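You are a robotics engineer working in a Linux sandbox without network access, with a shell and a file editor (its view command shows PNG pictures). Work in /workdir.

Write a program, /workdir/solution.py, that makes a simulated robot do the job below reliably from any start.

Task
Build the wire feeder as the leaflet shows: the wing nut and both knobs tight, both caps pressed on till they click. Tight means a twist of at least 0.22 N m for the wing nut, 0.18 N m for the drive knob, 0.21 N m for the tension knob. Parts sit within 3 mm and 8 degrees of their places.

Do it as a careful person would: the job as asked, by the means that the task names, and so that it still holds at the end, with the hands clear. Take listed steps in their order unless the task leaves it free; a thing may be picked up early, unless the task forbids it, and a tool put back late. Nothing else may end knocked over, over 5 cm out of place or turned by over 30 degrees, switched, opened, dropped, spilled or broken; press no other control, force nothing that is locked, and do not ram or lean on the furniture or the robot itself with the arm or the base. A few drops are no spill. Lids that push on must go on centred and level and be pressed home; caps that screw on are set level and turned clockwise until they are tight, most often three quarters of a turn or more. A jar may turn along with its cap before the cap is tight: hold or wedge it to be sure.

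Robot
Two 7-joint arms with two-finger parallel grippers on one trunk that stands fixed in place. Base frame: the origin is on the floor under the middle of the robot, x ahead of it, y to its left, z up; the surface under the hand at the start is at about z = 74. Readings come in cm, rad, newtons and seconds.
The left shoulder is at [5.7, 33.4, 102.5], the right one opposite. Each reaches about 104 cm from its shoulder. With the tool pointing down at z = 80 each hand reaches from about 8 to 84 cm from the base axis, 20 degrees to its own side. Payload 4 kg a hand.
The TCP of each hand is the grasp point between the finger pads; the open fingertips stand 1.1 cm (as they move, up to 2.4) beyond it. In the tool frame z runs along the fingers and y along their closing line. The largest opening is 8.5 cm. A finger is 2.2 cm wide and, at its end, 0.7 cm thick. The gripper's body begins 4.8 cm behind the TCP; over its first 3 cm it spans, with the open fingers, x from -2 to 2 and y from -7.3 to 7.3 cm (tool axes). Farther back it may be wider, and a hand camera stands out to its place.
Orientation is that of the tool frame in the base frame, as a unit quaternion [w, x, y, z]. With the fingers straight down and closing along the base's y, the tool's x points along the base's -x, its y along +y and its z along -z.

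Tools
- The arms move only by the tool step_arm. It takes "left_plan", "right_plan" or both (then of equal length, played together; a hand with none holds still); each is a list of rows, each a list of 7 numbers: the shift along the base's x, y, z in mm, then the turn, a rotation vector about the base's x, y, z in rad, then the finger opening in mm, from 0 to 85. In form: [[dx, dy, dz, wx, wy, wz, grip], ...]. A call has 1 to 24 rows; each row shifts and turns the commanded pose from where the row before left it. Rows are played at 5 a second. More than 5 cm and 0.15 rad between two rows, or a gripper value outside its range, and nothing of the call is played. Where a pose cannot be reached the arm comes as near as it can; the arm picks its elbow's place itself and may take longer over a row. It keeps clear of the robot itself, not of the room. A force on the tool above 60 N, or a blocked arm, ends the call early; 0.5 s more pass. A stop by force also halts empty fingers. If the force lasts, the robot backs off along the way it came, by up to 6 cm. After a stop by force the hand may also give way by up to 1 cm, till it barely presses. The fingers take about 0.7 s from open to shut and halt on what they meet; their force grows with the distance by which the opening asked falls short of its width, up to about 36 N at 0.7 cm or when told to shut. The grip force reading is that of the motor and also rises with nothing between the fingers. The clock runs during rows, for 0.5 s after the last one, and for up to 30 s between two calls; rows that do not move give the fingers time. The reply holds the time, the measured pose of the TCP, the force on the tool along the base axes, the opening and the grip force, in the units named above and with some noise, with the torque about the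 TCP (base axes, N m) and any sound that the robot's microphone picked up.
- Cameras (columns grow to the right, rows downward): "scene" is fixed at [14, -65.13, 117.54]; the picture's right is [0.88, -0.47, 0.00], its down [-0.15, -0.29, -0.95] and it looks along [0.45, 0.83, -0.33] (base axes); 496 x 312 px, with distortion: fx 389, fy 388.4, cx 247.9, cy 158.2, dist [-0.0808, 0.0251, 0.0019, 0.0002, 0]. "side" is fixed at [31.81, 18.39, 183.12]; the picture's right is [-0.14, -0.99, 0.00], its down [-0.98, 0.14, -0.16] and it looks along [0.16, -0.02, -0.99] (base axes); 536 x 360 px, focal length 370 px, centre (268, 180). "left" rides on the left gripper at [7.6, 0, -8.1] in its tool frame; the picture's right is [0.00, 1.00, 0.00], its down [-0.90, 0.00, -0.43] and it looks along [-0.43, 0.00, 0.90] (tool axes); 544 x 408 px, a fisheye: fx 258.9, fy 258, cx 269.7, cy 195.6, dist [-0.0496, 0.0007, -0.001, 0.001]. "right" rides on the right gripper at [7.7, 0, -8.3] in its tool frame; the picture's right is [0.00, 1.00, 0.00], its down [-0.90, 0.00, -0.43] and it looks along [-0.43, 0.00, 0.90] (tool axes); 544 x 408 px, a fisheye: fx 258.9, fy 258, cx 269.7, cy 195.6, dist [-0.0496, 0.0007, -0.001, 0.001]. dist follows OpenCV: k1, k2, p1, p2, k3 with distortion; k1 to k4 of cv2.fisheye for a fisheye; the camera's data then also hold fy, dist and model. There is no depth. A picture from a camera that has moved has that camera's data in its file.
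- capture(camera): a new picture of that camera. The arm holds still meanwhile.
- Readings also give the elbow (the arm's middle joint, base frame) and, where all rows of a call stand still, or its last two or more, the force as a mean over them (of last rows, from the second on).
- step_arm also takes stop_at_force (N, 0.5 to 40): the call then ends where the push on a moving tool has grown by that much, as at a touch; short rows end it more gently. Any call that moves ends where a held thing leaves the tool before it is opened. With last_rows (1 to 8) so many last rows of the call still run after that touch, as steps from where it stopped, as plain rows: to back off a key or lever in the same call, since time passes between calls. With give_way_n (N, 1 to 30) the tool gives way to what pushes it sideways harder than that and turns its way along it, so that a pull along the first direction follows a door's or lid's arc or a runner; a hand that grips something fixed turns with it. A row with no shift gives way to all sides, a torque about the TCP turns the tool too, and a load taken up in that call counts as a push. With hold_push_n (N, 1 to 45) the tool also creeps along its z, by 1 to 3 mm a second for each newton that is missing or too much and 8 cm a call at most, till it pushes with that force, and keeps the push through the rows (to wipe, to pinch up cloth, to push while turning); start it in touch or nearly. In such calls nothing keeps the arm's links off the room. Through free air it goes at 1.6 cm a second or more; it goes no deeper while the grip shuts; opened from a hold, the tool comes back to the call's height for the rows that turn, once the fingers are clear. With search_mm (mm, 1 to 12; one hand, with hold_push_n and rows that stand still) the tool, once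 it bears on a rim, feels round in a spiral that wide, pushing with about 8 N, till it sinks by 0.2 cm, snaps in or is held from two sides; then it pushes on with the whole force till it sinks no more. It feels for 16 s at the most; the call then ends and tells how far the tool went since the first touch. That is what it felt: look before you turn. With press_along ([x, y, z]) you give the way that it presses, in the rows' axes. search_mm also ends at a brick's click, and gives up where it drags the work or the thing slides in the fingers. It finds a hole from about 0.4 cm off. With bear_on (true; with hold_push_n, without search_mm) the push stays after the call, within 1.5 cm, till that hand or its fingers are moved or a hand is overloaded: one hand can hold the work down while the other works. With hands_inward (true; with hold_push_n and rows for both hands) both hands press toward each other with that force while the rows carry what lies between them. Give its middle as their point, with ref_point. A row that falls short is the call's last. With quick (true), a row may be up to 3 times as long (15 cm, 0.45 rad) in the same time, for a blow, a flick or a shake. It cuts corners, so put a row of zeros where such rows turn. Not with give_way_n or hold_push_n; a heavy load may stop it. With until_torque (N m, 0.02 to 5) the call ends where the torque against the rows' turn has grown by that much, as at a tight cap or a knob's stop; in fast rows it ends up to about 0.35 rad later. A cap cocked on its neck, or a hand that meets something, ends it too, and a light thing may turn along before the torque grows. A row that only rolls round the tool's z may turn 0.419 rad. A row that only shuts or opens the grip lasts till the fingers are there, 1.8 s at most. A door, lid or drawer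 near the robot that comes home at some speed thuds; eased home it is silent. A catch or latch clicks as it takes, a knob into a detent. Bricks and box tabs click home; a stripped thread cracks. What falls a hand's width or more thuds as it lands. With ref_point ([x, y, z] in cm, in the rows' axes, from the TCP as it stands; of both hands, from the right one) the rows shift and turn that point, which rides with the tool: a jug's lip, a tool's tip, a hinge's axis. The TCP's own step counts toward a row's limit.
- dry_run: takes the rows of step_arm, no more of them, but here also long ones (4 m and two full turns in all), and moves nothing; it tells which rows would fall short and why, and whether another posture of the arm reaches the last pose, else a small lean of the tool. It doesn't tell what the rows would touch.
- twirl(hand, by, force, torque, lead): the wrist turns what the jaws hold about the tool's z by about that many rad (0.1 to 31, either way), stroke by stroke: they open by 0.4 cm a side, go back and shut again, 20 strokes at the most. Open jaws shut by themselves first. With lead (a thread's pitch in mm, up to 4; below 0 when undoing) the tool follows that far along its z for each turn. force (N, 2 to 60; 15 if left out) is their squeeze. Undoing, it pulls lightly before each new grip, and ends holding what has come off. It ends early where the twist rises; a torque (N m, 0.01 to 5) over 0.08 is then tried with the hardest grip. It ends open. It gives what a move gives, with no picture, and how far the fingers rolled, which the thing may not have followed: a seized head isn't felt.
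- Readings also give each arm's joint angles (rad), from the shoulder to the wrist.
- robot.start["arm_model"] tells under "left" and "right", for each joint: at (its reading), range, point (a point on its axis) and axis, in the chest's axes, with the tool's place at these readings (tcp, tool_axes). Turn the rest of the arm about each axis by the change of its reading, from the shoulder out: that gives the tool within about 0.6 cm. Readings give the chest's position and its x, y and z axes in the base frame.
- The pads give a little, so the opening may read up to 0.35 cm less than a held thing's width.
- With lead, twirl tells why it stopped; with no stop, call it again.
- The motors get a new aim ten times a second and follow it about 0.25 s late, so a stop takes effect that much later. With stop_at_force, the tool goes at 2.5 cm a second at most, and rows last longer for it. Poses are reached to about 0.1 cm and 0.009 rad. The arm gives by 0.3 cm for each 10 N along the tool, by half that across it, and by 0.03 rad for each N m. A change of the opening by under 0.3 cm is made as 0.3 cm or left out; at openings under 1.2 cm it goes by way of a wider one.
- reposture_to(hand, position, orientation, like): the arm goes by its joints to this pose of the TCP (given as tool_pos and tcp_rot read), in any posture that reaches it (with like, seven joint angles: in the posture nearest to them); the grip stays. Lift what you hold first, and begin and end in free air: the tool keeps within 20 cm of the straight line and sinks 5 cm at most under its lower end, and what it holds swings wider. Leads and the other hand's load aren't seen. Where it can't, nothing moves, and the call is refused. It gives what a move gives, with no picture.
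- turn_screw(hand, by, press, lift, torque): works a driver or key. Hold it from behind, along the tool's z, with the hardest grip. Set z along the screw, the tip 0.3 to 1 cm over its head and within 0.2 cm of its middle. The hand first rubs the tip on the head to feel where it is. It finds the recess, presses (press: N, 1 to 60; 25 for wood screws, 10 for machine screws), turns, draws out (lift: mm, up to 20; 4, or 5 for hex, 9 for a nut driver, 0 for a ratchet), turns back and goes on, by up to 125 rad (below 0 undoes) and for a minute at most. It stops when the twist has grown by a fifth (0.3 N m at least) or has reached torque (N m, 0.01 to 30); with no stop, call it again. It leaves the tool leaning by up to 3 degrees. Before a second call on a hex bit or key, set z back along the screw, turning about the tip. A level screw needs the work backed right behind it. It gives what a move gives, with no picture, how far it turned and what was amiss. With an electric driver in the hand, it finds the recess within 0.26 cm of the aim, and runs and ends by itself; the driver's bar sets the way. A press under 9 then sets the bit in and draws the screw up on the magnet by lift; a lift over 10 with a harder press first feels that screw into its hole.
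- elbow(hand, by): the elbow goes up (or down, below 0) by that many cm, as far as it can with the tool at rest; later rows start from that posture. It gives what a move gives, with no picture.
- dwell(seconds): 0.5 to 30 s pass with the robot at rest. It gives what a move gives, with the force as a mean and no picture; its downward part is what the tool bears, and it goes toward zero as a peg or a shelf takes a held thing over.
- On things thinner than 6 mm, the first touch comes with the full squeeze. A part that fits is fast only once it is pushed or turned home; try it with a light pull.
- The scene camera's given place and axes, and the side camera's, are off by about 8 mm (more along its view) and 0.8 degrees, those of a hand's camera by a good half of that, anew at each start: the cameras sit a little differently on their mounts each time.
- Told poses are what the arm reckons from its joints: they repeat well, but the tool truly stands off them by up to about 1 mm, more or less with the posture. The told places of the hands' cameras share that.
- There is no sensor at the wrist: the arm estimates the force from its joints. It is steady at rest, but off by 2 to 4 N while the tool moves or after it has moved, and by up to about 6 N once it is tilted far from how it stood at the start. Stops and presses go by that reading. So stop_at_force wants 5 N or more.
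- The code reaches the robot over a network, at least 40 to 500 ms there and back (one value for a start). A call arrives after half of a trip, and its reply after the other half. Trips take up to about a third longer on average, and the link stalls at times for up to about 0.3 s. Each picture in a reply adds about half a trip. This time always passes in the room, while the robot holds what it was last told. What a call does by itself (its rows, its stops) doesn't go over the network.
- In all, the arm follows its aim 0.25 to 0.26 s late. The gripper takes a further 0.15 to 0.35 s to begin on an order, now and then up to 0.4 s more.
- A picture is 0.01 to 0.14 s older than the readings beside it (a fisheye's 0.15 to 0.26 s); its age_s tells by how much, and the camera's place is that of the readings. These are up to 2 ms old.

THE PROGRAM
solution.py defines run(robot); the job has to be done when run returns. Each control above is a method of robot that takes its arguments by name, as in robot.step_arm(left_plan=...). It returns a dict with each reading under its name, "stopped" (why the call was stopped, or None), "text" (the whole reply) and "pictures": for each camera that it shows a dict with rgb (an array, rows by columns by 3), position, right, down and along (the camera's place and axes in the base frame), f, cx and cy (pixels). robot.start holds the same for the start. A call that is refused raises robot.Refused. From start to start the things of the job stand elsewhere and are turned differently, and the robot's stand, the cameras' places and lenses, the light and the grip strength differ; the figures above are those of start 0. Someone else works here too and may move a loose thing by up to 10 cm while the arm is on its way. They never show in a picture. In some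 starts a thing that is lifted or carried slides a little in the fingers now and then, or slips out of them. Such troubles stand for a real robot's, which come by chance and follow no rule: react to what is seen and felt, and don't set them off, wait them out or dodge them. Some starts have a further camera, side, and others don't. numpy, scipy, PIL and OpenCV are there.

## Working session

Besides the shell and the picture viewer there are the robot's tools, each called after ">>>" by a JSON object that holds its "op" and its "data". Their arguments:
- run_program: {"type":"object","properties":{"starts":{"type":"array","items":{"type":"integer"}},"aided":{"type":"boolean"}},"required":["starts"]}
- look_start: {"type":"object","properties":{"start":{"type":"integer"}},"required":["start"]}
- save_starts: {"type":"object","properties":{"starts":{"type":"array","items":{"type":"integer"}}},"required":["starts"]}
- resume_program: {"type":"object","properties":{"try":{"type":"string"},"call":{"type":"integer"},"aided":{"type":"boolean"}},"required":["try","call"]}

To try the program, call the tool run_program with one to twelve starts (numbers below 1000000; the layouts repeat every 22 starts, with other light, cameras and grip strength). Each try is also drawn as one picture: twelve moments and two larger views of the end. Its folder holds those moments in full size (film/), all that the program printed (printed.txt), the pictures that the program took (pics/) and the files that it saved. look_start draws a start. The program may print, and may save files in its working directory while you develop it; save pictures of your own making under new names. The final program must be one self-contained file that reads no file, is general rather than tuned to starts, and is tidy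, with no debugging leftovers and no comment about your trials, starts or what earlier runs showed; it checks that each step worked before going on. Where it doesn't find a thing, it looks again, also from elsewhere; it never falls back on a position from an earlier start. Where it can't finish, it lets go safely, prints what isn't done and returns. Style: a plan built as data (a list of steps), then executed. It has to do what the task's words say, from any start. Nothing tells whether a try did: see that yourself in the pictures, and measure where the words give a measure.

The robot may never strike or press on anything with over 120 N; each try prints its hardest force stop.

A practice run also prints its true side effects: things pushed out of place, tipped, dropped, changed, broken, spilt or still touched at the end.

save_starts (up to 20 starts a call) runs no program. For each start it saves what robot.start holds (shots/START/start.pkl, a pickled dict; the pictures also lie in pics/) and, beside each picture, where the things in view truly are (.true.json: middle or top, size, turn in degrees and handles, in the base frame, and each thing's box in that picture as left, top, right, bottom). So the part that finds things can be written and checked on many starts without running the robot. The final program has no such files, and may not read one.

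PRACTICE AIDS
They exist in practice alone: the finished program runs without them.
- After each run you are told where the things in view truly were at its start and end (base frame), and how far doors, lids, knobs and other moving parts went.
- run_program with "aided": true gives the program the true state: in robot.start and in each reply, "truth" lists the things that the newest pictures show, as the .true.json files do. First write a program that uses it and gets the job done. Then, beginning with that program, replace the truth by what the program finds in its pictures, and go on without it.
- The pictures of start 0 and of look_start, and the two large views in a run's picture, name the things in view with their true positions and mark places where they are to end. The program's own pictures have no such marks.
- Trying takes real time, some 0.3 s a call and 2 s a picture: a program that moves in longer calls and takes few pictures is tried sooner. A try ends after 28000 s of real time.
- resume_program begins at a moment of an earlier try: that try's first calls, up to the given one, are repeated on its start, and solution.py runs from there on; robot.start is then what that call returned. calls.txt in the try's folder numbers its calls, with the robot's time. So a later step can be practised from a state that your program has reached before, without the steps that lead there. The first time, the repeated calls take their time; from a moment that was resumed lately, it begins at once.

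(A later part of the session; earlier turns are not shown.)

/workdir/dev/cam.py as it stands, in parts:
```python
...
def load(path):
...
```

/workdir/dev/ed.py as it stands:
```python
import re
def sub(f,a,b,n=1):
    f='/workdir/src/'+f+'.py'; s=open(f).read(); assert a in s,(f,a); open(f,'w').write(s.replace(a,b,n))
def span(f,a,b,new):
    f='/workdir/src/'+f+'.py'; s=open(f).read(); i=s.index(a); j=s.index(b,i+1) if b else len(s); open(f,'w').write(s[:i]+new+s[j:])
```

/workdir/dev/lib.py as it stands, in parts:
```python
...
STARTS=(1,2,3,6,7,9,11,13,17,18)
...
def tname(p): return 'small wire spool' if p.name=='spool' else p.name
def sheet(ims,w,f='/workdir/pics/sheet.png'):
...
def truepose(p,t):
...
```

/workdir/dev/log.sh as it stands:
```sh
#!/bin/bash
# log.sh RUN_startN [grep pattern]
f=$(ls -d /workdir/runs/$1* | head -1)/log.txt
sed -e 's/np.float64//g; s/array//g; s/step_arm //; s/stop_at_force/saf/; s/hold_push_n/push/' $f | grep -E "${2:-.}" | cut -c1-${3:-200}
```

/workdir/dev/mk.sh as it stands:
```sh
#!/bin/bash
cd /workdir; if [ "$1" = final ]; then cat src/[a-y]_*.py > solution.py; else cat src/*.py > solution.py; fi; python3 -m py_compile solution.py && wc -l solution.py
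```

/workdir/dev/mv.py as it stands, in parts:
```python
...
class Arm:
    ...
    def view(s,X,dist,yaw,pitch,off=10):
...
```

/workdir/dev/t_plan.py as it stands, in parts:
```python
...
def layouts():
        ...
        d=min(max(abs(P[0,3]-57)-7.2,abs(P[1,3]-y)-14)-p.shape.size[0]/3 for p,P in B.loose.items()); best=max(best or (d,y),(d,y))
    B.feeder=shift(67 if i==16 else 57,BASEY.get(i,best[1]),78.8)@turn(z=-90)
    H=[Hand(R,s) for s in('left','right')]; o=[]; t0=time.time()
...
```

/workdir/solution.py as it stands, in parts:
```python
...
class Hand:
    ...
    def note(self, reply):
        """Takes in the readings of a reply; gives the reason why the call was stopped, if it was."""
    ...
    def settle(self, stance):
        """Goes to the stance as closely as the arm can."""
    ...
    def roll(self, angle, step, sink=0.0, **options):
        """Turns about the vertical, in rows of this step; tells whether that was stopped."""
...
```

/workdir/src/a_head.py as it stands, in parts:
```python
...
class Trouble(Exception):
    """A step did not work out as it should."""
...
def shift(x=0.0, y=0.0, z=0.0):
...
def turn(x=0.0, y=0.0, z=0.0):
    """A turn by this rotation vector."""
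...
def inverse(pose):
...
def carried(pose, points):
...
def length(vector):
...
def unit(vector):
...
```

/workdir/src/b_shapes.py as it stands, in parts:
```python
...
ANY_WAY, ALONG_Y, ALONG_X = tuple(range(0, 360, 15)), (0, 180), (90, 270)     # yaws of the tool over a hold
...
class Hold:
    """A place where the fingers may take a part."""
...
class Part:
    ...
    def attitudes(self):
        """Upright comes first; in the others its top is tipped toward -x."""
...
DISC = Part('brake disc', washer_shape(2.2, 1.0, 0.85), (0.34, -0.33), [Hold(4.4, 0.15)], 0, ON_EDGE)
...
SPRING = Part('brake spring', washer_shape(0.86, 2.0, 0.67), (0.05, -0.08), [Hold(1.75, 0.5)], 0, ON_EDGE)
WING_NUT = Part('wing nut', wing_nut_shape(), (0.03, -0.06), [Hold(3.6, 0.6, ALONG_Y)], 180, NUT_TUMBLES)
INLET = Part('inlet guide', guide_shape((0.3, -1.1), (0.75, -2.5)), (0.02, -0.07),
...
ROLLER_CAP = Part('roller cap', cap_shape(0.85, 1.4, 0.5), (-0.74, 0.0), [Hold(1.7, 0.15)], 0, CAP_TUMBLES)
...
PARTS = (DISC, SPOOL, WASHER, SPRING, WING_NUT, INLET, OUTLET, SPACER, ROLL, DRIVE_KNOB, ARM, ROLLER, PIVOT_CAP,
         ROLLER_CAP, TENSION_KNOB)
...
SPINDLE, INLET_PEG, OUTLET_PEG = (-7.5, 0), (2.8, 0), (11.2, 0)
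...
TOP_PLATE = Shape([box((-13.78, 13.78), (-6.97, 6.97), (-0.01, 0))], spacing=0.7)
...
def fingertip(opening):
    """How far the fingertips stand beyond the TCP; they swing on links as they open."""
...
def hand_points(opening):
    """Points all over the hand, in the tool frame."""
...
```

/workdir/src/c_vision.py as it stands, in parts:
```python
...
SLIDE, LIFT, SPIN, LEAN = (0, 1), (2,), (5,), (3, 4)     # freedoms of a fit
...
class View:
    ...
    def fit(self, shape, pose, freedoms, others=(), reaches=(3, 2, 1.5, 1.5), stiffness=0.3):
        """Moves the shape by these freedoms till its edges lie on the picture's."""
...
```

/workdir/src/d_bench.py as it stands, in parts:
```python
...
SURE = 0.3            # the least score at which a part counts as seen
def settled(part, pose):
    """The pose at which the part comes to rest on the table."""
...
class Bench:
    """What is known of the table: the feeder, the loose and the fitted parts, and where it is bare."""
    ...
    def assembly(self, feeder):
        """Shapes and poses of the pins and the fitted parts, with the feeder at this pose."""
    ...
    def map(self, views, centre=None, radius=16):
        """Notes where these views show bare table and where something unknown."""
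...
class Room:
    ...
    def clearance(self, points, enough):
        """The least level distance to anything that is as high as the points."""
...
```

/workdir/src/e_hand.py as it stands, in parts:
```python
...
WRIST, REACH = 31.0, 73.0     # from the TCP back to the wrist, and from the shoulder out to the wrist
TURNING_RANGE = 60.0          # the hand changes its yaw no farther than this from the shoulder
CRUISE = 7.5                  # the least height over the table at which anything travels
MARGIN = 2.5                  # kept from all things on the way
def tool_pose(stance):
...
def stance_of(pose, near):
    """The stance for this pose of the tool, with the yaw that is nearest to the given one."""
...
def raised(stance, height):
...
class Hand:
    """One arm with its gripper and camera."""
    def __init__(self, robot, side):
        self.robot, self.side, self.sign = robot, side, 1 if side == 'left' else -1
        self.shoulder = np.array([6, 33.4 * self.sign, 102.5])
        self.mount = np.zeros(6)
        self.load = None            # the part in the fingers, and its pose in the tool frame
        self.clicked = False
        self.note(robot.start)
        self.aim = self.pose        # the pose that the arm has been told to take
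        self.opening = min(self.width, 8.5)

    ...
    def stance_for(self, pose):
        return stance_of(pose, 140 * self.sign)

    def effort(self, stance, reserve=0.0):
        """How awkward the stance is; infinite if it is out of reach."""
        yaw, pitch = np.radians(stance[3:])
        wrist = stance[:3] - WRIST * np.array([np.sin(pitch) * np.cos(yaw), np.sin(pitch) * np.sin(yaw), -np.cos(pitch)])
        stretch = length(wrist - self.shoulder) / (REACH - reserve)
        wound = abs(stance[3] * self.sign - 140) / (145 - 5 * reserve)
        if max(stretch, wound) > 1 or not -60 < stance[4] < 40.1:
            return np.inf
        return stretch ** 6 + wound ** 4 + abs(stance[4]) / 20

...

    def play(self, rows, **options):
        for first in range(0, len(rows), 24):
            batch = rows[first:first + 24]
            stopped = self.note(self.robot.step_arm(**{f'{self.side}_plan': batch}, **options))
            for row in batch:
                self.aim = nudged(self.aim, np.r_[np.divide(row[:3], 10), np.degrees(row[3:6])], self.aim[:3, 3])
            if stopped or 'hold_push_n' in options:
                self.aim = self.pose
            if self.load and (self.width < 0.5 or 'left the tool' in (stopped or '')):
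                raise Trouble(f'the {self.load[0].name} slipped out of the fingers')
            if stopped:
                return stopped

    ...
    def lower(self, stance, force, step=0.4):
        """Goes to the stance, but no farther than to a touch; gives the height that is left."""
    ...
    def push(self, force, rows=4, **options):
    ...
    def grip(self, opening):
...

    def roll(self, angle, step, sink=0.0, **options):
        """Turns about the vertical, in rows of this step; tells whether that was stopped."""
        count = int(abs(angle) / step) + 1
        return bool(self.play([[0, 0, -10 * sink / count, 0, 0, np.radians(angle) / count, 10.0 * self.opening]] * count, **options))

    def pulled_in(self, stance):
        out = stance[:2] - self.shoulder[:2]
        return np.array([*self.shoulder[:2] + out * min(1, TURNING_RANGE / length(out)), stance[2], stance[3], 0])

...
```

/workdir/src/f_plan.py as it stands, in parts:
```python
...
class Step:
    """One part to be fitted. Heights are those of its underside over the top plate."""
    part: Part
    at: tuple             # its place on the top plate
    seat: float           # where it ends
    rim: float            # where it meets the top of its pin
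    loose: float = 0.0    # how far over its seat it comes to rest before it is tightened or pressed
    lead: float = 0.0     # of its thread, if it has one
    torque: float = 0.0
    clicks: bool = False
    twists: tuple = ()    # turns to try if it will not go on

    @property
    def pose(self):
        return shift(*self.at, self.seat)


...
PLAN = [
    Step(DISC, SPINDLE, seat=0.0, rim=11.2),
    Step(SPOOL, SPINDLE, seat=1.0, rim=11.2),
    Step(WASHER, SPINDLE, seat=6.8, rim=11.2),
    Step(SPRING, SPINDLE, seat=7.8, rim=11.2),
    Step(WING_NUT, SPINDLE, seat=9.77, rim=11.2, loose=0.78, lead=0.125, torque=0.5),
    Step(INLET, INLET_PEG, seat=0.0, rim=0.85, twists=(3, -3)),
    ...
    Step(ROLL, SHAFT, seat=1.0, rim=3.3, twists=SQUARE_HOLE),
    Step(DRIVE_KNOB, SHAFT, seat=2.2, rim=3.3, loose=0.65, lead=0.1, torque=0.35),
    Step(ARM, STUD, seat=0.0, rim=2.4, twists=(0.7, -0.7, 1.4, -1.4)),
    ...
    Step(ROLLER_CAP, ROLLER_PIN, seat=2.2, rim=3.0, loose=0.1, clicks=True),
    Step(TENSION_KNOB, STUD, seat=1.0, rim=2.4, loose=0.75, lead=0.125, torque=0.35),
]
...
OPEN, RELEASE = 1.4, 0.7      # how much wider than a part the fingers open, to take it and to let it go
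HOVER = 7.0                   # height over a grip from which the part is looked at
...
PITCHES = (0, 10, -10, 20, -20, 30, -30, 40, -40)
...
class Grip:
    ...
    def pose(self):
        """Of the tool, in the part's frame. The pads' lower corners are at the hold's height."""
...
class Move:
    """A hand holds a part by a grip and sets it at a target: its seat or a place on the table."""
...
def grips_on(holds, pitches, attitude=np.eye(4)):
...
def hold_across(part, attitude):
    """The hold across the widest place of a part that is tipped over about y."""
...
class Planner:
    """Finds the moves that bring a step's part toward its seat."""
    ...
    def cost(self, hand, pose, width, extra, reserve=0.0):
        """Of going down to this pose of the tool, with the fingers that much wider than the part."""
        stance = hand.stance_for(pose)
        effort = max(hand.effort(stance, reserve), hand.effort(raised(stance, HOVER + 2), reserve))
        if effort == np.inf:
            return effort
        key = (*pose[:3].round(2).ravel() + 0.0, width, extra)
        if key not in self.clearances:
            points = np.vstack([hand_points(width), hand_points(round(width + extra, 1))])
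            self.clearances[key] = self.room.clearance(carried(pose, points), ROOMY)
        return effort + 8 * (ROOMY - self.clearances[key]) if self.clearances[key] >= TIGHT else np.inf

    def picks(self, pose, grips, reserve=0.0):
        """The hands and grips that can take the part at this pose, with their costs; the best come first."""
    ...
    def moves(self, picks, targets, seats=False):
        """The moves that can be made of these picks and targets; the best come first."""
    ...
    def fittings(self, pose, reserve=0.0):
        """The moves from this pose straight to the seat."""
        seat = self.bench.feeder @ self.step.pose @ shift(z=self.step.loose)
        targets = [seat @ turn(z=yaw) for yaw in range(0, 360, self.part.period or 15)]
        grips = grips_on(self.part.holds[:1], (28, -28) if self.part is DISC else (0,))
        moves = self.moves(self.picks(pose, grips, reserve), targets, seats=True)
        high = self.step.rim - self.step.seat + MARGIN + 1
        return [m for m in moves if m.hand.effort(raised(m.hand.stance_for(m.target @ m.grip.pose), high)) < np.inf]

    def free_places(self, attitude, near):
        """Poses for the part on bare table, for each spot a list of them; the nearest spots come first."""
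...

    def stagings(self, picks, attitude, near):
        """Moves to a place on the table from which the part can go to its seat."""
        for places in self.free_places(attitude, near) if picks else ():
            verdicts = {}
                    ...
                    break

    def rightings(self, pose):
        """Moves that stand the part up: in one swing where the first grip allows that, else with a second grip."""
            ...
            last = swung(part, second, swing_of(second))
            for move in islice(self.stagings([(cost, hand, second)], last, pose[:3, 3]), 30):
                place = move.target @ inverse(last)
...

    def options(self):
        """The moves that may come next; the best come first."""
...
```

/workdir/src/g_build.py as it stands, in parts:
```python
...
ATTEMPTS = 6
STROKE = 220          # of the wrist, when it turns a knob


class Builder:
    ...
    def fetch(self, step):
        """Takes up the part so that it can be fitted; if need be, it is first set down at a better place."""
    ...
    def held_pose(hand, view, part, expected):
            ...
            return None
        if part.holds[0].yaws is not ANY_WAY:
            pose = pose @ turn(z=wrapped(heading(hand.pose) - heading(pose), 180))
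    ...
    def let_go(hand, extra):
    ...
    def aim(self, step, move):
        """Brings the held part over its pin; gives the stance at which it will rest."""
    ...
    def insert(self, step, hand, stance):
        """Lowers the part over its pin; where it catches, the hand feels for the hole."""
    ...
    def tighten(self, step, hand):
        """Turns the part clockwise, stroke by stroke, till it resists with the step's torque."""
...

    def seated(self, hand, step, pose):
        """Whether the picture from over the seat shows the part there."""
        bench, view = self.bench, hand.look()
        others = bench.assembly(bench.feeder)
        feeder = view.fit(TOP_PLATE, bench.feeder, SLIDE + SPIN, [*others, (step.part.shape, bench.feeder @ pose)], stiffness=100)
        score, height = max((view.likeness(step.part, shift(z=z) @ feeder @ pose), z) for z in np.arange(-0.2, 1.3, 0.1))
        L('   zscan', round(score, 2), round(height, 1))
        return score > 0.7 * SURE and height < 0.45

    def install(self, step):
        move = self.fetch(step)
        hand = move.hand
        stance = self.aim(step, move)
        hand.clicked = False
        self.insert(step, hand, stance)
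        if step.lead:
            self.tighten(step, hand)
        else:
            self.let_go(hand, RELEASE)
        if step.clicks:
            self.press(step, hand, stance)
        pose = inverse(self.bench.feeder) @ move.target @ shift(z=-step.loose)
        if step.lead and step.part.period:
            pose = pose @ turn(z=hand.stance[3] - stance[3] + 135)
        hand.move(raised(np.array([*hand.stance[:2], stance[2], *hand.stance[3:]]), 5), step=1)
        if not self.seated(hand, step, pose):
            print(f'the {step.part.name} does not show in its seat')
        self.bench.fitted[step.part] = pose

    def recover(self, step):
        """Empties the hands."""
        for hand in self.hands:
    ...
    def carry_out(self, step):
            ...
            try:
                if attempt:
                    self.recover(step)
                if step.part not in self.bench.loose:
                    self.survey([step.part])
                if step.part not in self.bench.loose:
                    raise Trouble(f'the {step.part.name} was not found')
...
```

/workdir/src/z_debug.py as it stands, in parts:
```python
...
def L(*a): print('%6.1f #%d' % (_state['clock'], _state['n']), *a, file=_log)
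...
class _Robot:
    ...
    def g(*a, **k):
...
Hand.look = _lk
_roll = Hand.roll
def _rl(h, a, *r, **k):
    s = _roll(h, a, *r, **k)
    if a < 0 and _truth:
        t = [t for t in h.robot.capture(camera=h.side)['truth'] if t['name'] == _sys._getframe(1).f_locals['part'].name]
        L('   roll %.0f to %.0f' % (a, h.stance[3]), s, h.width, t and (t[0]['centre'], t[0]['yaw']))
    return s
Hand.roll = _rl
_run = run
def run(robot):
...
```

```bash
cd /workdir; python3 - <<'E'
exec(open('/workdir/dev/ed.py').read())
sub('f_plan',"grips = grips_on(self.part.holds[:1], (28, -28) if self.part is DISC else (0,))","grips = grips_on(self.part.holds[:1], self.step.pitches)")
sub('f_plan',"""    twists: tuple = ()    # turns to try if it will not go on
""","""    twists: tuple = ()    # turns to try if it will not go on
    pitches: tuple = (0, 10, -10)     # of the hand that fits it
""")
sub('f_plan',"Step(DISC, SPINDLE, seat=0.0, rim=11.2),","Step(DISC, SPINDLE, seat=0.0, rim=11.2, pitches=(28, -28)),")
sub('f_plan',"lead=0.125, torque=0.5),","lead=0.125, torque=0.5, pitches=(0,)),")
sub('e_hand',"return stretch ** 6 + wound ** 4 + abs(stance[4]) / 20","return 2 * stretch ** 12 + wound ** 4 + abs(stance[4]) / 12")
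E
python3 - <<'E'
exec(open('/workdir/dev/t_plan.py').read().split('BASEY=')[0])
T=layouts()[9]; B=Bench(); B.gap[:]=20; B.feeder=pickle.load(open('/workdir/data/cal.pkl','rb'))[9,'left'][1]; print(B.feeder[:3,3],[ (i,pickle.load(open('/workdir/data/cal.pkl','rb'))[i,'left'][1][:2,3].round()) for i in STARTS])
B.loose={p:settled(p,truepose(p,T[tname(p)])) for p in PARTS[4:]}; B.fitted={s.part:s.pose for s in PLAN[:4]}
H=[Hand(R,s) for s in('left','right')]; P=Planner(H,B,PLAN[4],np.random.default_rng(0),0)
A=WING_NUT.attitudes[1]; print(hold_across(WING_NUT,A))
print([(round(c,1),h.side,g.yaw,g.pitch) for c,h,g in P.picks(B.loose[WING_NUT],grips_on([hold_across(WING_NUT,A)],(*PITCHES,-50),A))])
E
```

```text
[57.07 -0.94 78.79] [(1, array([57., 14.])), (2, array([62., 14.])), (3, array([57., -6.])), (6, array([57.,  4.])), (7, array([57.,  4.])), (9, array([57., -1.])), (11, array([57., -1.])), (13, array([57., -1.])), (17, array([62., -1.])), (18, array([57., -1.]))]
Hold(width=np.float64(3.6), tip=0.13, yaws=(0, 180), at=(np.float64(-1.425), np.float64(0.0)), asides=(0,))
[(np.float64(5.9), 'right', 0, -30), (np.float64(6.2), 'right', 180, 30), (np.float64(7.4), 'right', 0, -40), (np.float64(10.9), 'right', 0, -50)]
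```

```bash
cd /workdir; sed -i 's/^BASEY=.*/BASEY={0:14,1:14,2:14,3:-6,6:4,7:4,9:-1,10:-6,11:-1,13:-1,17:-1,18:-1,19:4,16:9}/; s/shift(67 if i==16 else 57,BASEY/shift({16:67,2:62,17:62}.get(i,57),BASEY/' dev/t_plan.py; python3 dev/t_plan.py 2 7 9 16 17 18; cat src/g_build.py | sed -n '/# ---- fitting parts/,$p' | head -60
```

```text
2 3s l l l l l20l l r l r l r-20r l(8) l(7) r(8) l
7 3s l l l l l-20~l r r r r r r r r r l
9 5s l l l l FAIL:wing nut r r r r r r r r l(9) r
16 90s l l l-20l l FAIL:wing nut l-30r r r r l FAIL:pressure arm r(9) l(7) l(8) l
17 3s l l l l l~l r r r r r r-20r r r FAIL:roller cap r
18 3s l l l l rf~r r r r r l r-10r r r r r
    # ---- fitting parts

    def aim(self, step, move):
        """Brings the held part over its pin; gives the stance at which it will rest."""
        hand, bench = move.hand, self.bench
        part, held = hand.load
        target = inverse(bench.feeder) @ move.target
        above = step.rim + 0.7 - target[2, 3]
        self.travel(hand, raised(hand.stance_for(move.target @ inverse(held)), above))
        view = hand.look()
        again = self.held_pose(hand, view, part, held)
        if again is not None and length((again - held)[:3, 3]) > 0.22:
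            held = inverse(hand.pose) @ view.fit(part.shape, hand.pose @ self.sunk(view, held, again), SLIDE)
            again = held if view.likeness(part, hand.pose @ held) > 0.5 * SURE and abs(held[2, 3] - again[2, 3]) < 0.9 else None
        if again is None:
            raise Trouble(f'the {part.name} has shifted in the fingers')
        held = shift(*(again - held)[:3, 3] / 2) @ held
        hand.load = part, held
        others = [*bench.assembly(bench.feeder), (part.shape, hand.pose @ held)]
        feeder = view.fit(TOP_PLATE, bench.feeder, SLIDE + SPIN, others, reaches=(6, 3, 2, 1.5), stiffness=100)
        stance = stance_of(feeder @ target @ inverse(held), hand.stance[3])
        hand.settle(raised(stance, above - 0.3))
        return stance

    @staticmethod
    def sunk(view, held, seen):
        """Where the part is if it has slid straight down: on the line of sight through the place where it seems to be."""
        sight = (view.tool @ seen)[:3, 3] - view.eye
        old = view.tool @ held
        farther = (old[:2, 3] - view.eye[:2]) @ sight[:2] / (sight[:2] @ sight[:2]) - 1
        return inverse(view.tool) @ shift(*sight * max(farther, 0)) @ view.tool @ seen

    def insert(self, step, hand, stance):
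        """Lowers the part over its pin; where it catches, the hand feels for the hole."""
        part, held = hand.load
        near = min(0.5, (step.rim - step.seat - step.loose) / 2)
        for twist in (0, 0, 0, *step.twists):
            turned_to = stance_of(tool_pose(stance) @ held @ turn(z=twist) @ inverse(held), stance[3])
            if twist:
                hand.move(np.array([*turned_to[:2], hand.stance[2] + 0.15, *turned_to[3:]]))
            for felt in (False, True):
                if felt:
                    hand.push(8, rows=2, search_mm=4)
                here = hand.stance if felt or hand.stance[2] < stance[2] + step.rim - step.seat - step.loose else turned_to
                if hand.lower(np.array([*here[:2], stance[2] - 0.25, *turned_to[3:]]), force=6, step=0.3) < 0.25 + near:
                    return
        raise Trouble(f'the {part.name} would not go on')

    def tighten(self, step, hand):
        """Turns the part clockwise, stroke by stroke, till it resists with the step's torque."""
        part, held = hand.load
        hand.load, axis, z = None, (hand.pose @ held)[:2, 3], hand.stance[2]
        last_yaw, turns = 140 * hand.sign - STROKE / 2, step.loose / step.lead
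        back, done, slow = 90 if part is WING_NUT else STROKE, 0.0, False
        deeper = 0.35 if part is WING_NUT else 0.0
        while done < turns + 4:
            yaw = hand.stance[3]
            angle = max(yaw - last_yaw, 1)
            slow |= done + angle / 360 > turns - 1
            resists = hand.roll(-angle, 2.5 if slow else 20, step.lead * angle / 360, until_torque=step.torque)
```

```bash
cd /workdir; python3 - <<'E'
exec(open('/workdir/dev/ed.py').read())
sub('f_plan',"pitches: tuple = (0, 10, -10) ","pitches: tuple = (0, 10, -10, 20, -20) ")
span('f_plan','    def stagings(','    def rightings(','''    def stagings(self, picks, attitude, near, on_the_way=()):
        """Moves to places on the table from which the part can go to its seat, and where the hand also has
        room for the attitudes and grips that it passes on the way."""
        for places in islice(self.free_places(attitude, near), 150 if picks else 0):
            verdicts = {}
            for move in self.moves(picks, places):
                place = move.target @ inverse(attitude)
                if any(self.cost(move.hand, place @ at @ grip.pose, grip.hold.width, RELEASE) == np.inf for at, grip in on_the_way):
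                    continue
                key = id(move.target) if self.part.period in (180, 360) else 0
                if key not in verdicts:
                    verdicts[key] = bool(self.fittings(settled(self.part, move.target), reserve=2))
                if verdicts[key]:
                    yield move
                    break

''')
span('f_plan','            for move in islice(self.stagings([(cost, hand, second)]','    def options(','''            for move in islice(self.stagings([(cost, hand, second)], last, pose[:3, 3], [(halfway, grip), (level, second)]), 3):
                yield Move(hand, grip, move.target @ inverse(last) @ halfway, cost, then=move)

''')
E
python3 dev/t_plan.py 9 16; python3 - <<'E'
exec(open('/workdir/dev/t_plan.py').read().split('BASEY=')[0])
T=layouts()[17]; B=Bench(); B.gap[:]=20; B.feeder=shift(62,-1,78.8)@turn(z=-90)
B.loose={p:settled(p,truepose(p,T[tname(p)])) for p in PARTS[13:]}; B.fitted={s.part:s.pose for s in PLAN[:13]}; print({p.name:x[:3,3] for p,x in B.loose.items()})
H=[Hand(R,s) for s in('left','right')]; P=Planner(H,B,PLAN[13],np.random.default_rng(0),0)
print([(round(c,1),h.side,g.yaw,g.pitch) for c,h,g in P.picks(B.loose[ROLLER_CAP],grips_on(ROLLER_CAP.holds,PITCHES))][:5])
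seat=B.feeder@PLAN[13].pose
for g in grips_on(ROLLER_CAP.holds,(0,)): print(g.yaw,'%.2f'%P.room.clearance(carried(seat@g.pose,np.vstack([hand_points(1.7),hand_points(2.4)])),1),end=' | ')
E
```

```text
9 5s l l l l r-30~r r r r r r r r r l(9) r
16 3s l l l l l-30~l l-30r r r r l l(7) r(9) l(7) l(8) l
{'roller cap': array([72.4,  5.7, 74. ]), 'tension knob': array([ 78.9, -31.7,  74. ])}
[]
0 -0.76 | 15 -0.88 | 30 -0.84 | 45 -0.20 | 60 0.29 | 75 0.37 | 90 0.37 | 105 0.37 | 120 0.29 | 135 -0.20 | 150 -0.84 | 165 -0.88 | 180 -0.76 | 195 -0.88 | 210 -0.84 | 225 -0.20 | 240 0.29 | 255 0.37 | 270 0.37 | 285 0.37 | 300 0.29 | 315 -0.20 | 330 -0.84 | 345 -0.88 | 
```

```bash
cd /workdir; python3 - <<'E'
exec(open('/workdir/dev/t_plan.py').read().split('BASEY=')[0])
T=layouts()[17]; B=Bench(); B.gap[:]=20; B.feeder=shift(62,-1,78.8)@turn(z=-90)
B.loose={p:settled(p,truepose(p,T[tname(p)])) for p in PARTS[13:]}; B.fitted={s.part:s.pose for s in PLAN[:13]}
H=[Hand(R,s) for s in('left','right')]; P=Planner(H,B,PLAN[13],np.random.default_rng(0),0)
pose=shift(72.4,5.7,74)
for g in grips_on(ROLLER_CAP.holds,(0,10,-10)):
  if g.yaw in(0,15,345,165,180,195):
    st=H[0].stance_for(pose@g.pose); print(g.yaw,g.pitch,'%.2f %.1f %.1f'%(P.room.clearance(carried(pose@g.pose,np.vstack([hand_points(1.7),hand_points(3.1)])),1),H[0].effort(st),H[0].effort(raised(st,9))),end=' | ')
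E
python3 -c "
import cv2,json
im=cv2.imread('/workdir/shots/17/pics/000_side.png') if __import__('os').path.exists('/workdir/shots/17/pics/000_side.png') else cv2.imread('/workdir/shots/17/pics/000_scene.png')
cv2.imwrite('/workdir/pics/sheet.png',cv2.resize(im,None,fx=1.5,fy=1.5))"; awk '/^START 17/,/^START 18/' dump.txt | cut -c1-50
```

```text
0 0 -4.13 2.6 inf | 15 0 -3.10 2.3 inf | 165 0 0.72 1.7 inf | 180 0 1.00 1.7 inf | 195 0 0.72 1.8 inf | 345 0 -4.25 inf inf | 0 10 -4.30 2.4 2.6 | 15 10 -3.10 2.2 2.4 | 165 10 1.00 inf inf | 180 10 1.00 inf inf | 195 10 1.00 inf inf | 345 10 -4.54 inf inf | 0 -10 0.71 inf inf | 15 -10 0.90 inf inf | 165 -10 -1.90 1.5 1.7 | 180 -10 -1.77 1.5 1.7 | 195 -10 -2.30 1.7 1.9 | 345 -10 0.56 inf inf | START 17 ['scene', 'right', 'left', 'side'] [44.39
    brake disc [74.8, 12.0, 74.5] [4.4, 4.4, 1.0] 
    brake spring [43.0, -0.5, 75.0] [1.8, 1.7, 2.0
    drive knob [55.6, -31.2, 75.4] [2.6, 2.6, 2.8]
    drive roll [76.7, -24.9, 74.6] [3.0, 3.0, 1.2]
    inlet guide [44.8, -26.4, 75.3] [3.6, 1.6, 2.6
    outlet guide [71.1, -24.6, 75.3] [4.0, 1.6, 2.
    pivot cap [64.3, -34.2, 74.8] [2.0, 2.0, 1.6] 
    pressure arm [76.9, -0.7, 75.5] [10.9, 5.4, 3.
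    pressure roller [48.6, -20.8, 74.6] [2.9, 2.9,
    roller cap [72.4, 5.7, 74.7] [1.7, 1.7, 1.4] 1
    shaft spacer [50.4, -11.6, 74.5] [2.2, 2.2, 1.
    short tube [59.3, -38.7, 75.2] [12.4, 2.5, 2.5
    small wire spool [49.8, 28.1, 76.9] [10.0, 10.
    spool washer [72.8, 24.9, 74.5] [3.6, 3.6, 1.0
    tension knob [78.9, -31.7, 75.5] [3.2, 3.2, 3.
    wing nut [45.4, 4.3, 74.8] [3.6, 1.7, 2.1] 92.
START 18 ['scene', 'right', 'left', 'side'] [50.03
```

View /workdir/pics/sheet.png

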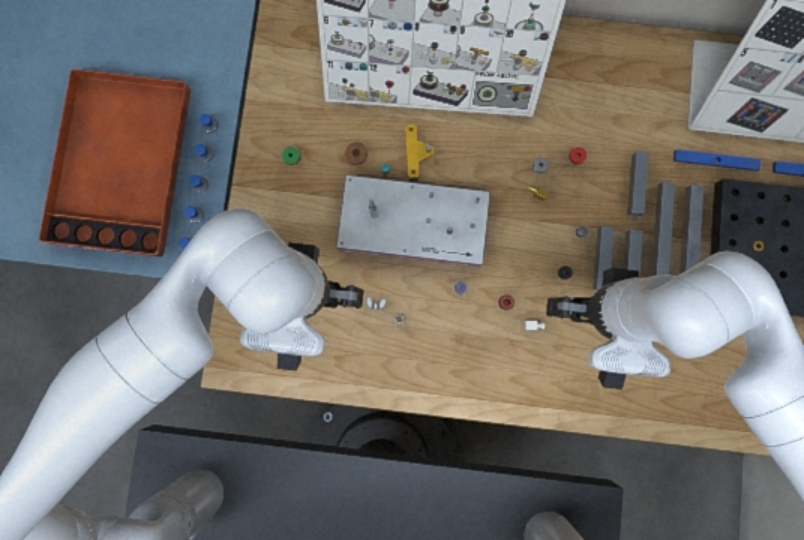

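```bash
cd /workdir; python3 - <<'E'
import pickle,numpy as np
np.set_printoptions(precision=3,suppress=True)
s=pickle.load(open('shots/17/start.pkl','rb')); m=s['arm_model']['left']
print(m.keys() if isinstance(m,dict) else type(m))
J=m['joints']
for j in J: print(j)
print(m['tcp'],m['tool_axes'])
def near(a,b):
    p,u,q,v=map(np.array,(a['point'],a['axis'],b['point'],b['axis'])); t=np.linalg.lstsq(np.c_[u,-v],q-p,rcond=None)[0]; return p+u*t[0],q+v*t[1]
P=[near(J[i],J[i+1]) for i in range(6)]
for a,b in P: print(a,np.linalg.norm(a-b))
print(np.linalg.norm(P[2][0]-P[0][0]),np.linalg.norm(P[4][0]-P[2][0]),np.linalg.norm(np.array(m['tcp'])-P[5][0]))
E
```

```text
dict_keys(['at', 'range', 'point', 'axis', 'slides', 'tcp', 'tool_axes'])Traceback (most recent call last):
  File "<stdin>", line 5, in <module>
KeyError: 'joints'
```

```bash
cd /workdir; python3 - <<'E'
import pickle,numpy as np
np.set_printoptions(precision=2,suppress=True)
s=pickle.load(open('shots/17/start.pkl','rb')); m=s['arm_model']['left']
J=[dict(point=p,axis=a) for p,a in zip(m['point'],m['axis'])]
print(m['range'],m['at']); 
for j in J: print(j)
print(m['tcp'])
def near(a,b):
    p,u,q,v=map(np.array,(a['point'],a['axis'],b['point'],b['axis'])); t=np.linalg.lstsq(np.c_[u,-v],q-p,rcond=None)[0]; return p+u*t[0],q+v*t[1]
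P=[near(J[i],J[i+1]) for i in range(6)]
for a,b in P: print(a,np.linalg.norm(a-b).round(2))
print(np.linalg.norm(P[2][0]-P[0][0]),np.linalg.norm(P[4][0]-P[2][0]),np.linalg.norm(np.array(m['tcp'])-P[5][0]))
E
```

```text
[[-3.05433, 3.05433], [-2.19911, 2.19911], [-3.05433, 3.05433], [0.03491, 2.53073], [-3.05433, 3.05433], [-2.04204, 2.04204], [-3.05433, 3.05433]] [0.05323, 0.38676, -0.6641, 1.42785, 0.23789, 1.4097, 2.41955]
{'point': [6.0, 33.0, -12.84], 'axis': [0.0, 0.0, -1.0]}
{'point': [6.03, 33.54, 0.0], 'axis': [0.0533, 0.9986, 0.0]}
{'point': [13.99, 33.75, 19.48], 'axis': [0.3767, -0.0201, 0.9261]}
{'point': [21.52, 32.85, 39.12], 'axis': [0.612, 0.7559, -0.2325]}
{'point': [36.6, 18.8, 35.89], 'axis': [0.742, -0.6506, -0.1621]}
{'point': [44.44, 11.9, 34.17], 'axis': [0.6593, 0.7519, 0.0001]}
{'point': [44.41, 11.91, 17.42], 'axis': [-0.0012, 0.0012, -1.0]}
[44.39, 11.92, 3.22]
[ 6. 33.  0.] 0.0
[ 6.06 34.17  0.  ] 0.0
[21.92 33.33 38.97] 0.01
[21.13 32.37 39.27] 0.0
[44.45 11.91 34.17] 0.0
[44.43 11.89 34.17] 0.0
42.09551277604743 31.454313844172145 30.95004047990246
```

```bash
cd /workdir; dev/log.sh 021_start0 "roll -|until_torq|DRIVE KNOB" 150 | awk '/DRIVE KNOB/,0' | tail -16; dev/log.sh 021_start0 "roll -|until_torq|DRIVE KNOB" 150 | awk '/DRIVE KNOB/ {exit} {print}' | tail -7; awk '$2>800 && $2<850' runs/021_start0/calls.txt | tr '\n' ';'; grep -n "twirl" runs/010_start0/solution.py | head
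```

```text
 771.8 #456      {'until_torque': 0.35} [55.43, 7.06, 85.18] F [-5.8, -3.2, 1.0] Tz -0.06 w 2.55 
 771.8 #457    roll -221 to -250 False 2.55 ([55.4, 7.0, 82.6], -63.0)
 785.1 #464      {'until_torque': 0.35} [55.45, 7.01, 85.13] F [-5.6, -4.0, 0.0] Tz -0.03 w 2.6 
 785.1 #465    roll -220 to -250 False 2.6 ([55.4, 7.0, 82.6], 77.0)
 801.0 #472      {'until_torque': 0.35} [55.44, 7.05, 85.09] F [-5.5, -2.9, 0.0] Tz 0.0 w 2.53 
 801.0 #473    roll -220 to -250 False 2.53 ([55.4, 7.0, 82.5], -143.0)
 814.4 #480      {'until_torque': 0.35} [55.43, 7.06, 85.01] F [-5.5, -2.9, 1.0] Tz 0.03 w 2.55 
 814.4 #481    roll -221 to -250 False 2.55 ([55.4, 7.0, 82.4], -3.0)
 828.0 #486      {'until_torque': 0.35} [55.46, 6.9, 85.03] F [-5.8, -4.8, 2.3] Tz 0.11 w 2.6 
 833.4 #487      {'until_torque': 0.35} [55.37, 6.98, 85.01] F [-5.7, -2.9, 0.6] Tz 0.04 w 2.6 
 838.8 #488      {'until_torque': 0.35} [55.36, 7.08, 84.97] F [-4.1, -1.5, 0.3] Tz 0.04 w 2.6 
 842.6 #489      {'until_torque': 0.35} [55.42, 7.1, 84.95] F [-4.9, -0.3, -1.4] Tz 0.0 w 2.6 
 842.6 #490    roll -220 to -250 False 2.6 ([55.5, 7.0, 82.4], 137.0)
 858.3 #496      {'until_torque': 0.35} [55.46, 6.98, 84.94] F [-6.2, -4.6, 1.5] Tz 0.09 w 2.53 
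 864.9 #497      {'until_torque': 0.35} [55.43, 6.98, 84.93] F [-1.5, 2.2, -1.2] Tz 0.19 w 2.53 STOP stopped in row 21 (right hand): the torque grew b
 864.9 #498    roll -220 to -138 True 2.53 ([55.5, 7.0, 82.4], 29.0)
 466.4 #275      {'until_torque': 0.5} [57.05, 21.49, 91.16] F [-2.6, -3.7, 0.6] Tz 0.05 w 1.67 
 471.9 #276      {'until_torque': 0.5} [57.02, 21.52, 91.13] F [-3.0, -3.0, 1.2] Tz 0.18 w 1.67 
 471.9 #277    roll -180 to 30 False 1.67 ([57.0, 21.5, 89.6], 30.0)
 487.6 #284      {'until_torque': 0.5} [57.09, 21.53, 91.11] F [0.3, -1.8, 0.7] Tz 0.11 w 1.56 
 495.9 #285      {'until_torque': 0.5} [57.06, 21.53, 91.1] F [-1.0, -1.2, 0.9] Tz 0.27 w 1.61 
 504.3 #286      {'until_torque': 0.5} [57.05, 21.55, 91.08] F [-0.7, -1.2, 0.4] Tz 0.24 w 1.65 STOP stopped in row 24 (left hand): the torque grew by
 504.3 #287    roll -180 to 32 True 1.65 ([57.0, 21.5, 89.6], -119.0)
472 801.0 s step_arm;473 801.1 s capture;474 802.9 s step_arm;475 806.6 s step_arm;476 807.5 s step_arm;477 808.3 s step_arm;478 809.1 s step_arm;479 810.6 s step_arm;480 814.4 s step_arm;481 814.5 s capture;482 816.2 s step_arm;483 820.1 s step_arm;484 820.9 s step_arm;485 822.1 s step_arm;486 828.0 s step_arm;487 833.4 s step_arm;488 838.8 s step_arm;489 842.6 s step_arm;490 842.8 s capture;491 844.0 s step_arm;492 848.6 s step_arm;493 849.4 s step_arm;13:            A.last=robot.twirl(hand=A.side,by=12.56,force=30,torque=.3,lead=lead); A.say('twirl'); A.truth(n)
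```

```bash
cd /workdir; cat src/[a-y]_*.py > solution.py; cat >> solution.py <<'E'

def run(robot):
    h=Hand(robot,'right')
    def yaw():
        t=[t for t in robot.capture(camera='right')['truth'] if t['name']=='drive knob'][0]; return t['yaw']
    def tz(): r=robot.dwell(seconds=0.6); return r['right_wrist_torque'][2], r['right_grip_force'], r['right_width']
    h.grip(4); print('open',tz()); h.roll(220,22); print('back',tz())
    h.settle(np.array([55.44,7.03,84.95,h.stance[3],0])); h.roll(-5,5); print('open fwd',tz()); h.grip(0); print('shut',tz(),yaw())
    o=[]
    for i in range(20):
        h.roll(-10,5); o.append('%.0f:%.0f:%.2f'%(h.stance[3],yaw(),tz()[0]))
    print(*o); print(tz())
    h.grip(4); print('open',tz(),yaw()); h.roll(110,22)
    for tq in (0.25,0.4,0.8):
        r=robot.twirl(hand='right',by=1.5,force=60,torque=tq); h.note(r)
        print(tq,r['stopped'],r['fingers rolled'],r['strokes'],r['right_wrist_torque'],yaw(),[l for l in r['text'].split('\n') if 'heard' in l or 'twist' in l])
E
```

```text
(no output)
```

>>> {"op": "resume_program", "data": {"try": "021_start0", "call": 490, "aided": true}}

```text
start 0: the program ran to its end; ended at 955 s after 84 calls; force stops 0; side effects: none; picture: runs/022_start0/film.png
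truly, at the start (base frame, cm): brake disc middle [40.3, 30.3, 74.5], turned -179.0 degrees; small wire spool middle [56.2, 44.1, 76.9], turned -16.0 degrees; spool washer middle [69.3, 25.9, 74.5], turned -46.0 degrees; brake spring middle [46.9, 13.7, 75.0], turned 3.0 degrees; inlet guide middle [67.0, -16.9, 75.3], turned -168.0 degrees; outlet guide middle [48.8, -5.3, 75.3], turned -91.0 degrees; shaft spacer middle [44.7, 5.2, 74.5], turned 1.0 degrees; drive roll middle [52.6, -12.9, 74.6], turned 166.0 degrees; pressure arm middle [75.1, 13.4, 75.5], turned 118.0 degrees; pressure roller middle [63.0, -10.1, 74.6], turned 114.0 degrees; wing nut middle [66.9, 37.9, 74.8], turned 132.0 degrees; drive knob middle [69.9, -10.5, 75.4], turned 75.0 degrees; roller cap middle [71.2, 1.2, 74.7], turned -7.0 degrees; pivot cap middle [34.8, -2.1, 74.8], turned -73.0 degrees; tension knob middle [78.2, -13.6, 75.5], turned 135.0 degrees; feeder base middle [57.0, 14.0, 82.0], turned -90.0 degrees
truly, at the end (base frame, cm): brake disc middle [57.1, 21.5, 79.3], turned -138.0 degrees; small wire spool middle [57.1, 21.6, 82.7], turned -40.0 degrees; spool washer middle [57.0, 21.4, 86.1], turned -70.0 degrees; brake spring middle [57.1, 21.4, 87.5], turned -38.0 degrees; inlet guide middle [57.0, 11.9, 80.1], turned -90.0 degrees; outlet guide middle [57.0, 1.9, 80.1], turned -90.0 degrees; shaft spacer middle [55.5, 7.0, 79.3], turned -33.0 degrees; drive roll middle [55.5, 7.0, 80.4], turned 174.0 degrees; pressure arm middle [75.1, 13.4, 75.5], turned 118.0 degrees; pressure roller middle [63.0, -10.1, 74.6], turned 114.0 degrees; wing nut middle [57.0, 21.5, 89.6], turned -119.0 degrees; drive knob middle [55.5, 7.0, 82.4], turned 4.0 degrees; roller cap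 middle [71.2, 1.2, 74.7], turned -7.0 degrees; pivot cap middle [34.8, -2.1, 74.8], turned -73.0 degrees; tension knob middle [78.2, -13.6, 75.5], turned 135.0 degrees; feeder base middle [57.0, 14.0, 82.0], turned -90.0 degrees
open (-0.03, 0.1, 3.96)
back (0.04, 0.0, 3.96)
open fwd (0.07, 0.1, 3.96)
shut (0.02, 35.7, 2.55) 137.0
-45:127:0.08 -55:117:-0.01 -65:107:0.01 -75:97:0.15 -85:87:0.08 -95:77:0.05 -105:67:0.05 -115:57:0.14 -125:47:0.09 -135:37:0.15 -145:27:0.24 -154:18:0.24 -165:17:0.20 -175:17:0.16 -185:13:0.20 -194:8:0.26 -205:7:0.33 -215:7:0.10 -225:6:0.32 -235:6:0.22
(0.17, 35.6, 2.6)
open (0.07, 0.0, 4.0) 6.0
0.25 the twist at the wrist rose to the torque asked for 0.035 2 [-0.08, -0.51, 0.0] 6.0 ['stopped: the twist at the wrist rose to the torque asked for']
0.4 the twist at the wrist rose to the torque asked for 0.017 2 [-0.05, -0.22, 0.05] 6.0 ['stopped: the twist at the wrist rose to the torque asked for']
0.8 None 1.501 2 [-0.12, -0.12, 0.07] 4.0 []
```

```bash
cd /workdir; python3 - <<'E'
exec(open('/workdir/dev/ed.py').read())
sub('b_shapes',"[Hold(3.6, 0.6, ALONG_Y)], 180","[Hold(1.6, 0.3, ALONG_X)], 180")
span('e_hand','    def effort(','    def play(','''    def stretch(self, stance):
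        """From the shoulder to the wrist."""
        yaw, pitch = np.radians(stance[3:])
        fingers = np.array([np.sin(pitch) * np.cos(yaw), np.sin(pitch) * np.sin(yaw), -np.cos(pitch)])
        return stance[:3] - WRIST * fingers - self.shoulder

    def effort(self, stance, reserve=0.0):
        """How awkward the stance is; infinite if it is out of reach."""
        stretch = length(self.stretch(raised(stance, 4))) / (REACH - 0.3 - reserve)
        wound = abs(stance[3] * self.sign - MID_YAW) / (145 - 5 * reserve)
        if max(stretch, wound) > 1 or not -60 < stance[4] < 40.1:
            return np.inf
        return 2 * stretch ** 12 + wound ** 4 + abs(stance[4]) / 12

    def reachable(self, stance):
        """The stance, drawn toward the shoulder as far as it is out of reach."""
        out = self.stretch(stance)
        excess = length(out[:2]) - np.sqrt(REACH ** 2 - out[2] ** 2)
        return stance - (*unit(out[:2]) * max(excess, 0), 0, 0, 0)

    def rows(self, way):
        poses = [self.aim, *(tool_pose(self.reachable(stance)) for stance in way)]
        return [[*map(float, 10 * (end - start)[:3, 3]),
                 *map(float, Rotation.from_matrix(end[:3, :3] @ start[:3, :3].T).as_rotvec()), 10.0 * self.opening]
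                for start, end in zip(poses, poses[1:])]

''')
sub('e_hand',"TURNING_RANGE = 60.0 ","MID_YAW = 140                 # of the left hand, with its wrist in the middle of its range\nTURNING_RANGE = 60.0 ")
sub('e_hand',"stance_of(pose, 140 * self.sign)","stance_of(pose, MID_YAW * self.sign)")
sub('e_hand',"np.array([6, 33.4 * self.sign, 102.5])","np.array([6, 33 * self.sign, 102.5])")
span('e_hand','    def roll(','    def pulled_in(','''    def roll(self, stance_at, yaw, step, **options):
        """Turns to this yaw through the stances that the function gives; tells whether that was stopped."""
        start = stance_of(self.aim, self.stance[3])[3]
        yaws = np.linspace(start, yaw, int(abs(yaw - start) / step) + 2)[1:]
        return bool(self.play(self.rows(map(stance_at, yaws)), **options))

''')
sub('f_plan',"effort = max(hand.effort(stance, reserve), hand.effort(raised(stance, HOVER + 2), reserve))","effort = hand.effort(stance, reserve)")
sub('f_plan',"high = self.step.rim - self.step.seat + MARGIN + 1","high = max(0, self.step.rim - self.step.seat - 3)")
sub('f_plan',"lead=0.125, torque=0.5, pitches=(0,)),","lead=0.125, torque=0.45, pitches=(0,)),")
sub('f_plan',"lead=0.1, torque=0.35),","lead=0.1, torque=0.3, pitches=(0, -10, -20)),")
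sub('f_plan',"lead=0.125, torque=0.35),","lead=0.125, torque=0.3, pitches=(0, -10, -20)),")
span('g_build','    def tighten(','    def seated(','''    def tighten(self, step, move, axis):
        """Turns the part clockwise, stroke by stroke, till it has twice resisted right from a fresh grip."""
        hand, part, expected = move.hand, step.part, step.loose / step.lead
        turns, resisted = 0.0, 0

        def stance_at(yaw):
            return stance_of(shift(*axis) @ shift(z=-step.lead * min(turns, expected))
                             @ replace(move.grip, yaw=yaw - twist).pose, yaw)

        twist = 0
        yaws = [yaw for yaw in MID_YAW * hand.sign + np.arange(-110, 111, 10) if hand.effort(raised(stance_at(yaw), -1)) < np.inf]
        fast = 8 if move.grip.pitch else 20
        while turns < expected + 3:
            start, near_end = hand.stance[3], turns > expected - 1.7
            hand.grip(0)
            speed = 2.5 if part is WING_NUT and (near_end or resisted) else fast / 2 if near_end else fast
            resists = start > yaws[0] + 5 and hand.roll(stance_at, yaws[0], speed, until_torque=step.torque)
            turns += (start - hand.stance[3]) / 360
            resisted = resisted + 1 if resists and start - hand.stance[3] < 45 else 0
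            if resisted and part is not WING_NUT:        # the pads slip on the knob before anything is strained
                hand.roll(stance_at, max(hand.stance[3] - 60, yaws[0]), 5)
            hand.grip(part.holds[0].width + OPEN)
            if resisted == 2 and turns > expected / 2:
                return
            room = yaws[-1] - hand.stance[3]
            back = room // 180 * 180 if part is WING_NUT else room
            hand.roll(stance_at, hand.stance[3] + back + 4, fast)
            hand.settle(stance_at(hand.stance[3] - 4))
        raise Trouble(f'the {part.name} did not come tight')

    def press(self, step, hand, axis):
        """Presses the cap home with the shut fingertips."""
        top = axis + (0, 0, step.part.shape.corners[:, 2].max())
        on_top = np.array([*top - fingertip(0) * hand.pose[:3, 2], *hand.stance[3:]])
        hand.move(raised(on_top, 1.2), step=1)
        hand.grip(0)
        hand.lower(raised(on_top, -0.4), force=6, step=0.3)
        for force in (15, 22, 30, 38):
            if not hand.clicked:
                hand.push(force)
        hand.move(raised(on_top, 1.2), step=1)
        if not hand.clicked:
            raise Trouble(f'the {step.part.name} did not click')

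''')
sub('g_build',"@ replace(move.grip, yaw=yaw - twist).pose, yaw)\n\n        twist = 0\n","@ replace(move.grip, yaw=yaw).pose, yaw)\n\n")
span('g_build','    def install(','    def recover(','''    def install(self, step):
        move = self.fetch(step)
        hand = move.hand
        stance = self.aim(step, move)
        hand.clicked = False
        self.insert(step, hand, stance)
        axis = np.array([*(hand.pose @ hand.load[1])[:2, 3], move.target[2, 3]])
        pose = inverse(self.bench.feeder) @ move.target @ shift(z=-step.loose)
        self.bench.fitted[step.part] = pose
        if step.lead:
            hand.load = None
            self.tighten(step, move, axis)
            self.bench.fitted[step.part] = pose = pose @ turn(z=hand.stance[3] - stance[3] + 25)
        else:
            self.let_go(hand, RELEASE)
        if step.clicks:
            self.press(step, hand, axis)
        hand.move(raised(np.array([*hand.stance[:2], stance[2], *hand.stance[3:]]), 5), step=1)
        if not self.seated(hand, step, pose):
            print(f'the {step.part.name} does not show in its seat')

''')
sub('g_build',"others = bench.assembly(bench.feeder)\n        feeder = view.fit(TOP_PLATE, bench.feeder, SLIDE + SPIN, [*others, (step.part.shape, bench.feeder @ pose)], stiffness=100)","feeder = view.fit(TOP_PLATE, bench.feeder, SLIDE + SPIN, bench.assembly(bench.feeder), stiffness=100)")
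sub('g_build',"score > 0.7 * SURE and height < 0.45","score > 0.7 * SURE and height < max(0.45, (step.rim - step.seat) / 3)")
sub('g_build',"if part.holds[0].yaws is not ANY_WAY:","if part.holds[0].yaws is ALONG_Y:")
sub('g_build',"STROKE = 220          # of the wrist, when it turns a knob\n","")
sub('g_build',"""                if attempt:
                    self.recover(step)
""","""                if attempt:
                    self.recover(step)
                if step.part in self.bench.fitted:
                    return True
""")
span('z_debug','_roll = Hand.roll','_run = run','''_roll = Hand.roll
def _rl(h, f, a, *r, **k):
    y = h.stance[3]; s = _roll(h, f, a, *r, **k)
    if a < y and _truth:
        t = [t for t in h.robot.capture(camera=h.side)['truth'] if t['name'] == _sys._getframe(1).f_locals['part'].name]
        L('   roll %.0f to %.0f' % (y, h.stance[3]), s, h.width, 'turns %.1f' % _sys._getframe(1).f_locals['turns'], t and (t[0]['centre'], t[0]['yaw']))
    return s
Hand.roll = _rl
''')
E
dev/mk.sh; python3 dev/t_plan.py
```

```text
1612 solution.py
0 5s l l l l l20l r l l r r l r l l(8) r
1 5s l l l l l-50fl l r r l l r(8) l l l r
2 4s l l l l l20l l r l r r l(8) l(8) l r(7) l
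3 5s l l l l r-50fr r r r r r r-20r r r r(8) r
4 7s l(7) l l l l20l l r l r l l r l l l
5 6s l l l l l20l r r r r l l r r r r
6 5s l l l l l-50fl l r r r l l(7) r r r r
7 6s l l l l l-20~l r r r r r r r r r l
8 7s l l l l lf~l l r l r r r r r r r
9 10s l l l l r-30~r r r r r r r r r l(9) r
10 6s l l l l l20l r r r r r rr(8) r r r(7) r
11 7s l l l l r~r r r r r l r r r r r
12 5s l l l l l-20~l r r r r r l(8) r l l r
13 5s l l r l l20l r r r r l r r r r(8) l
14 4s l l l r l20l r r r(8) r r l r r r r
15 4s l l l r(7) l~l l r l r r l r r r r
16 4s l l l l l-30~l l-30r r r r l l(7) r(8) r l l
17 4s l l l l l~l r r r r r l(9) r r l(9) r
18 4s l l l l rf~r r r r r l r r r r r
19 5s l l l l r20r(8) r r r r r l r l r r
```

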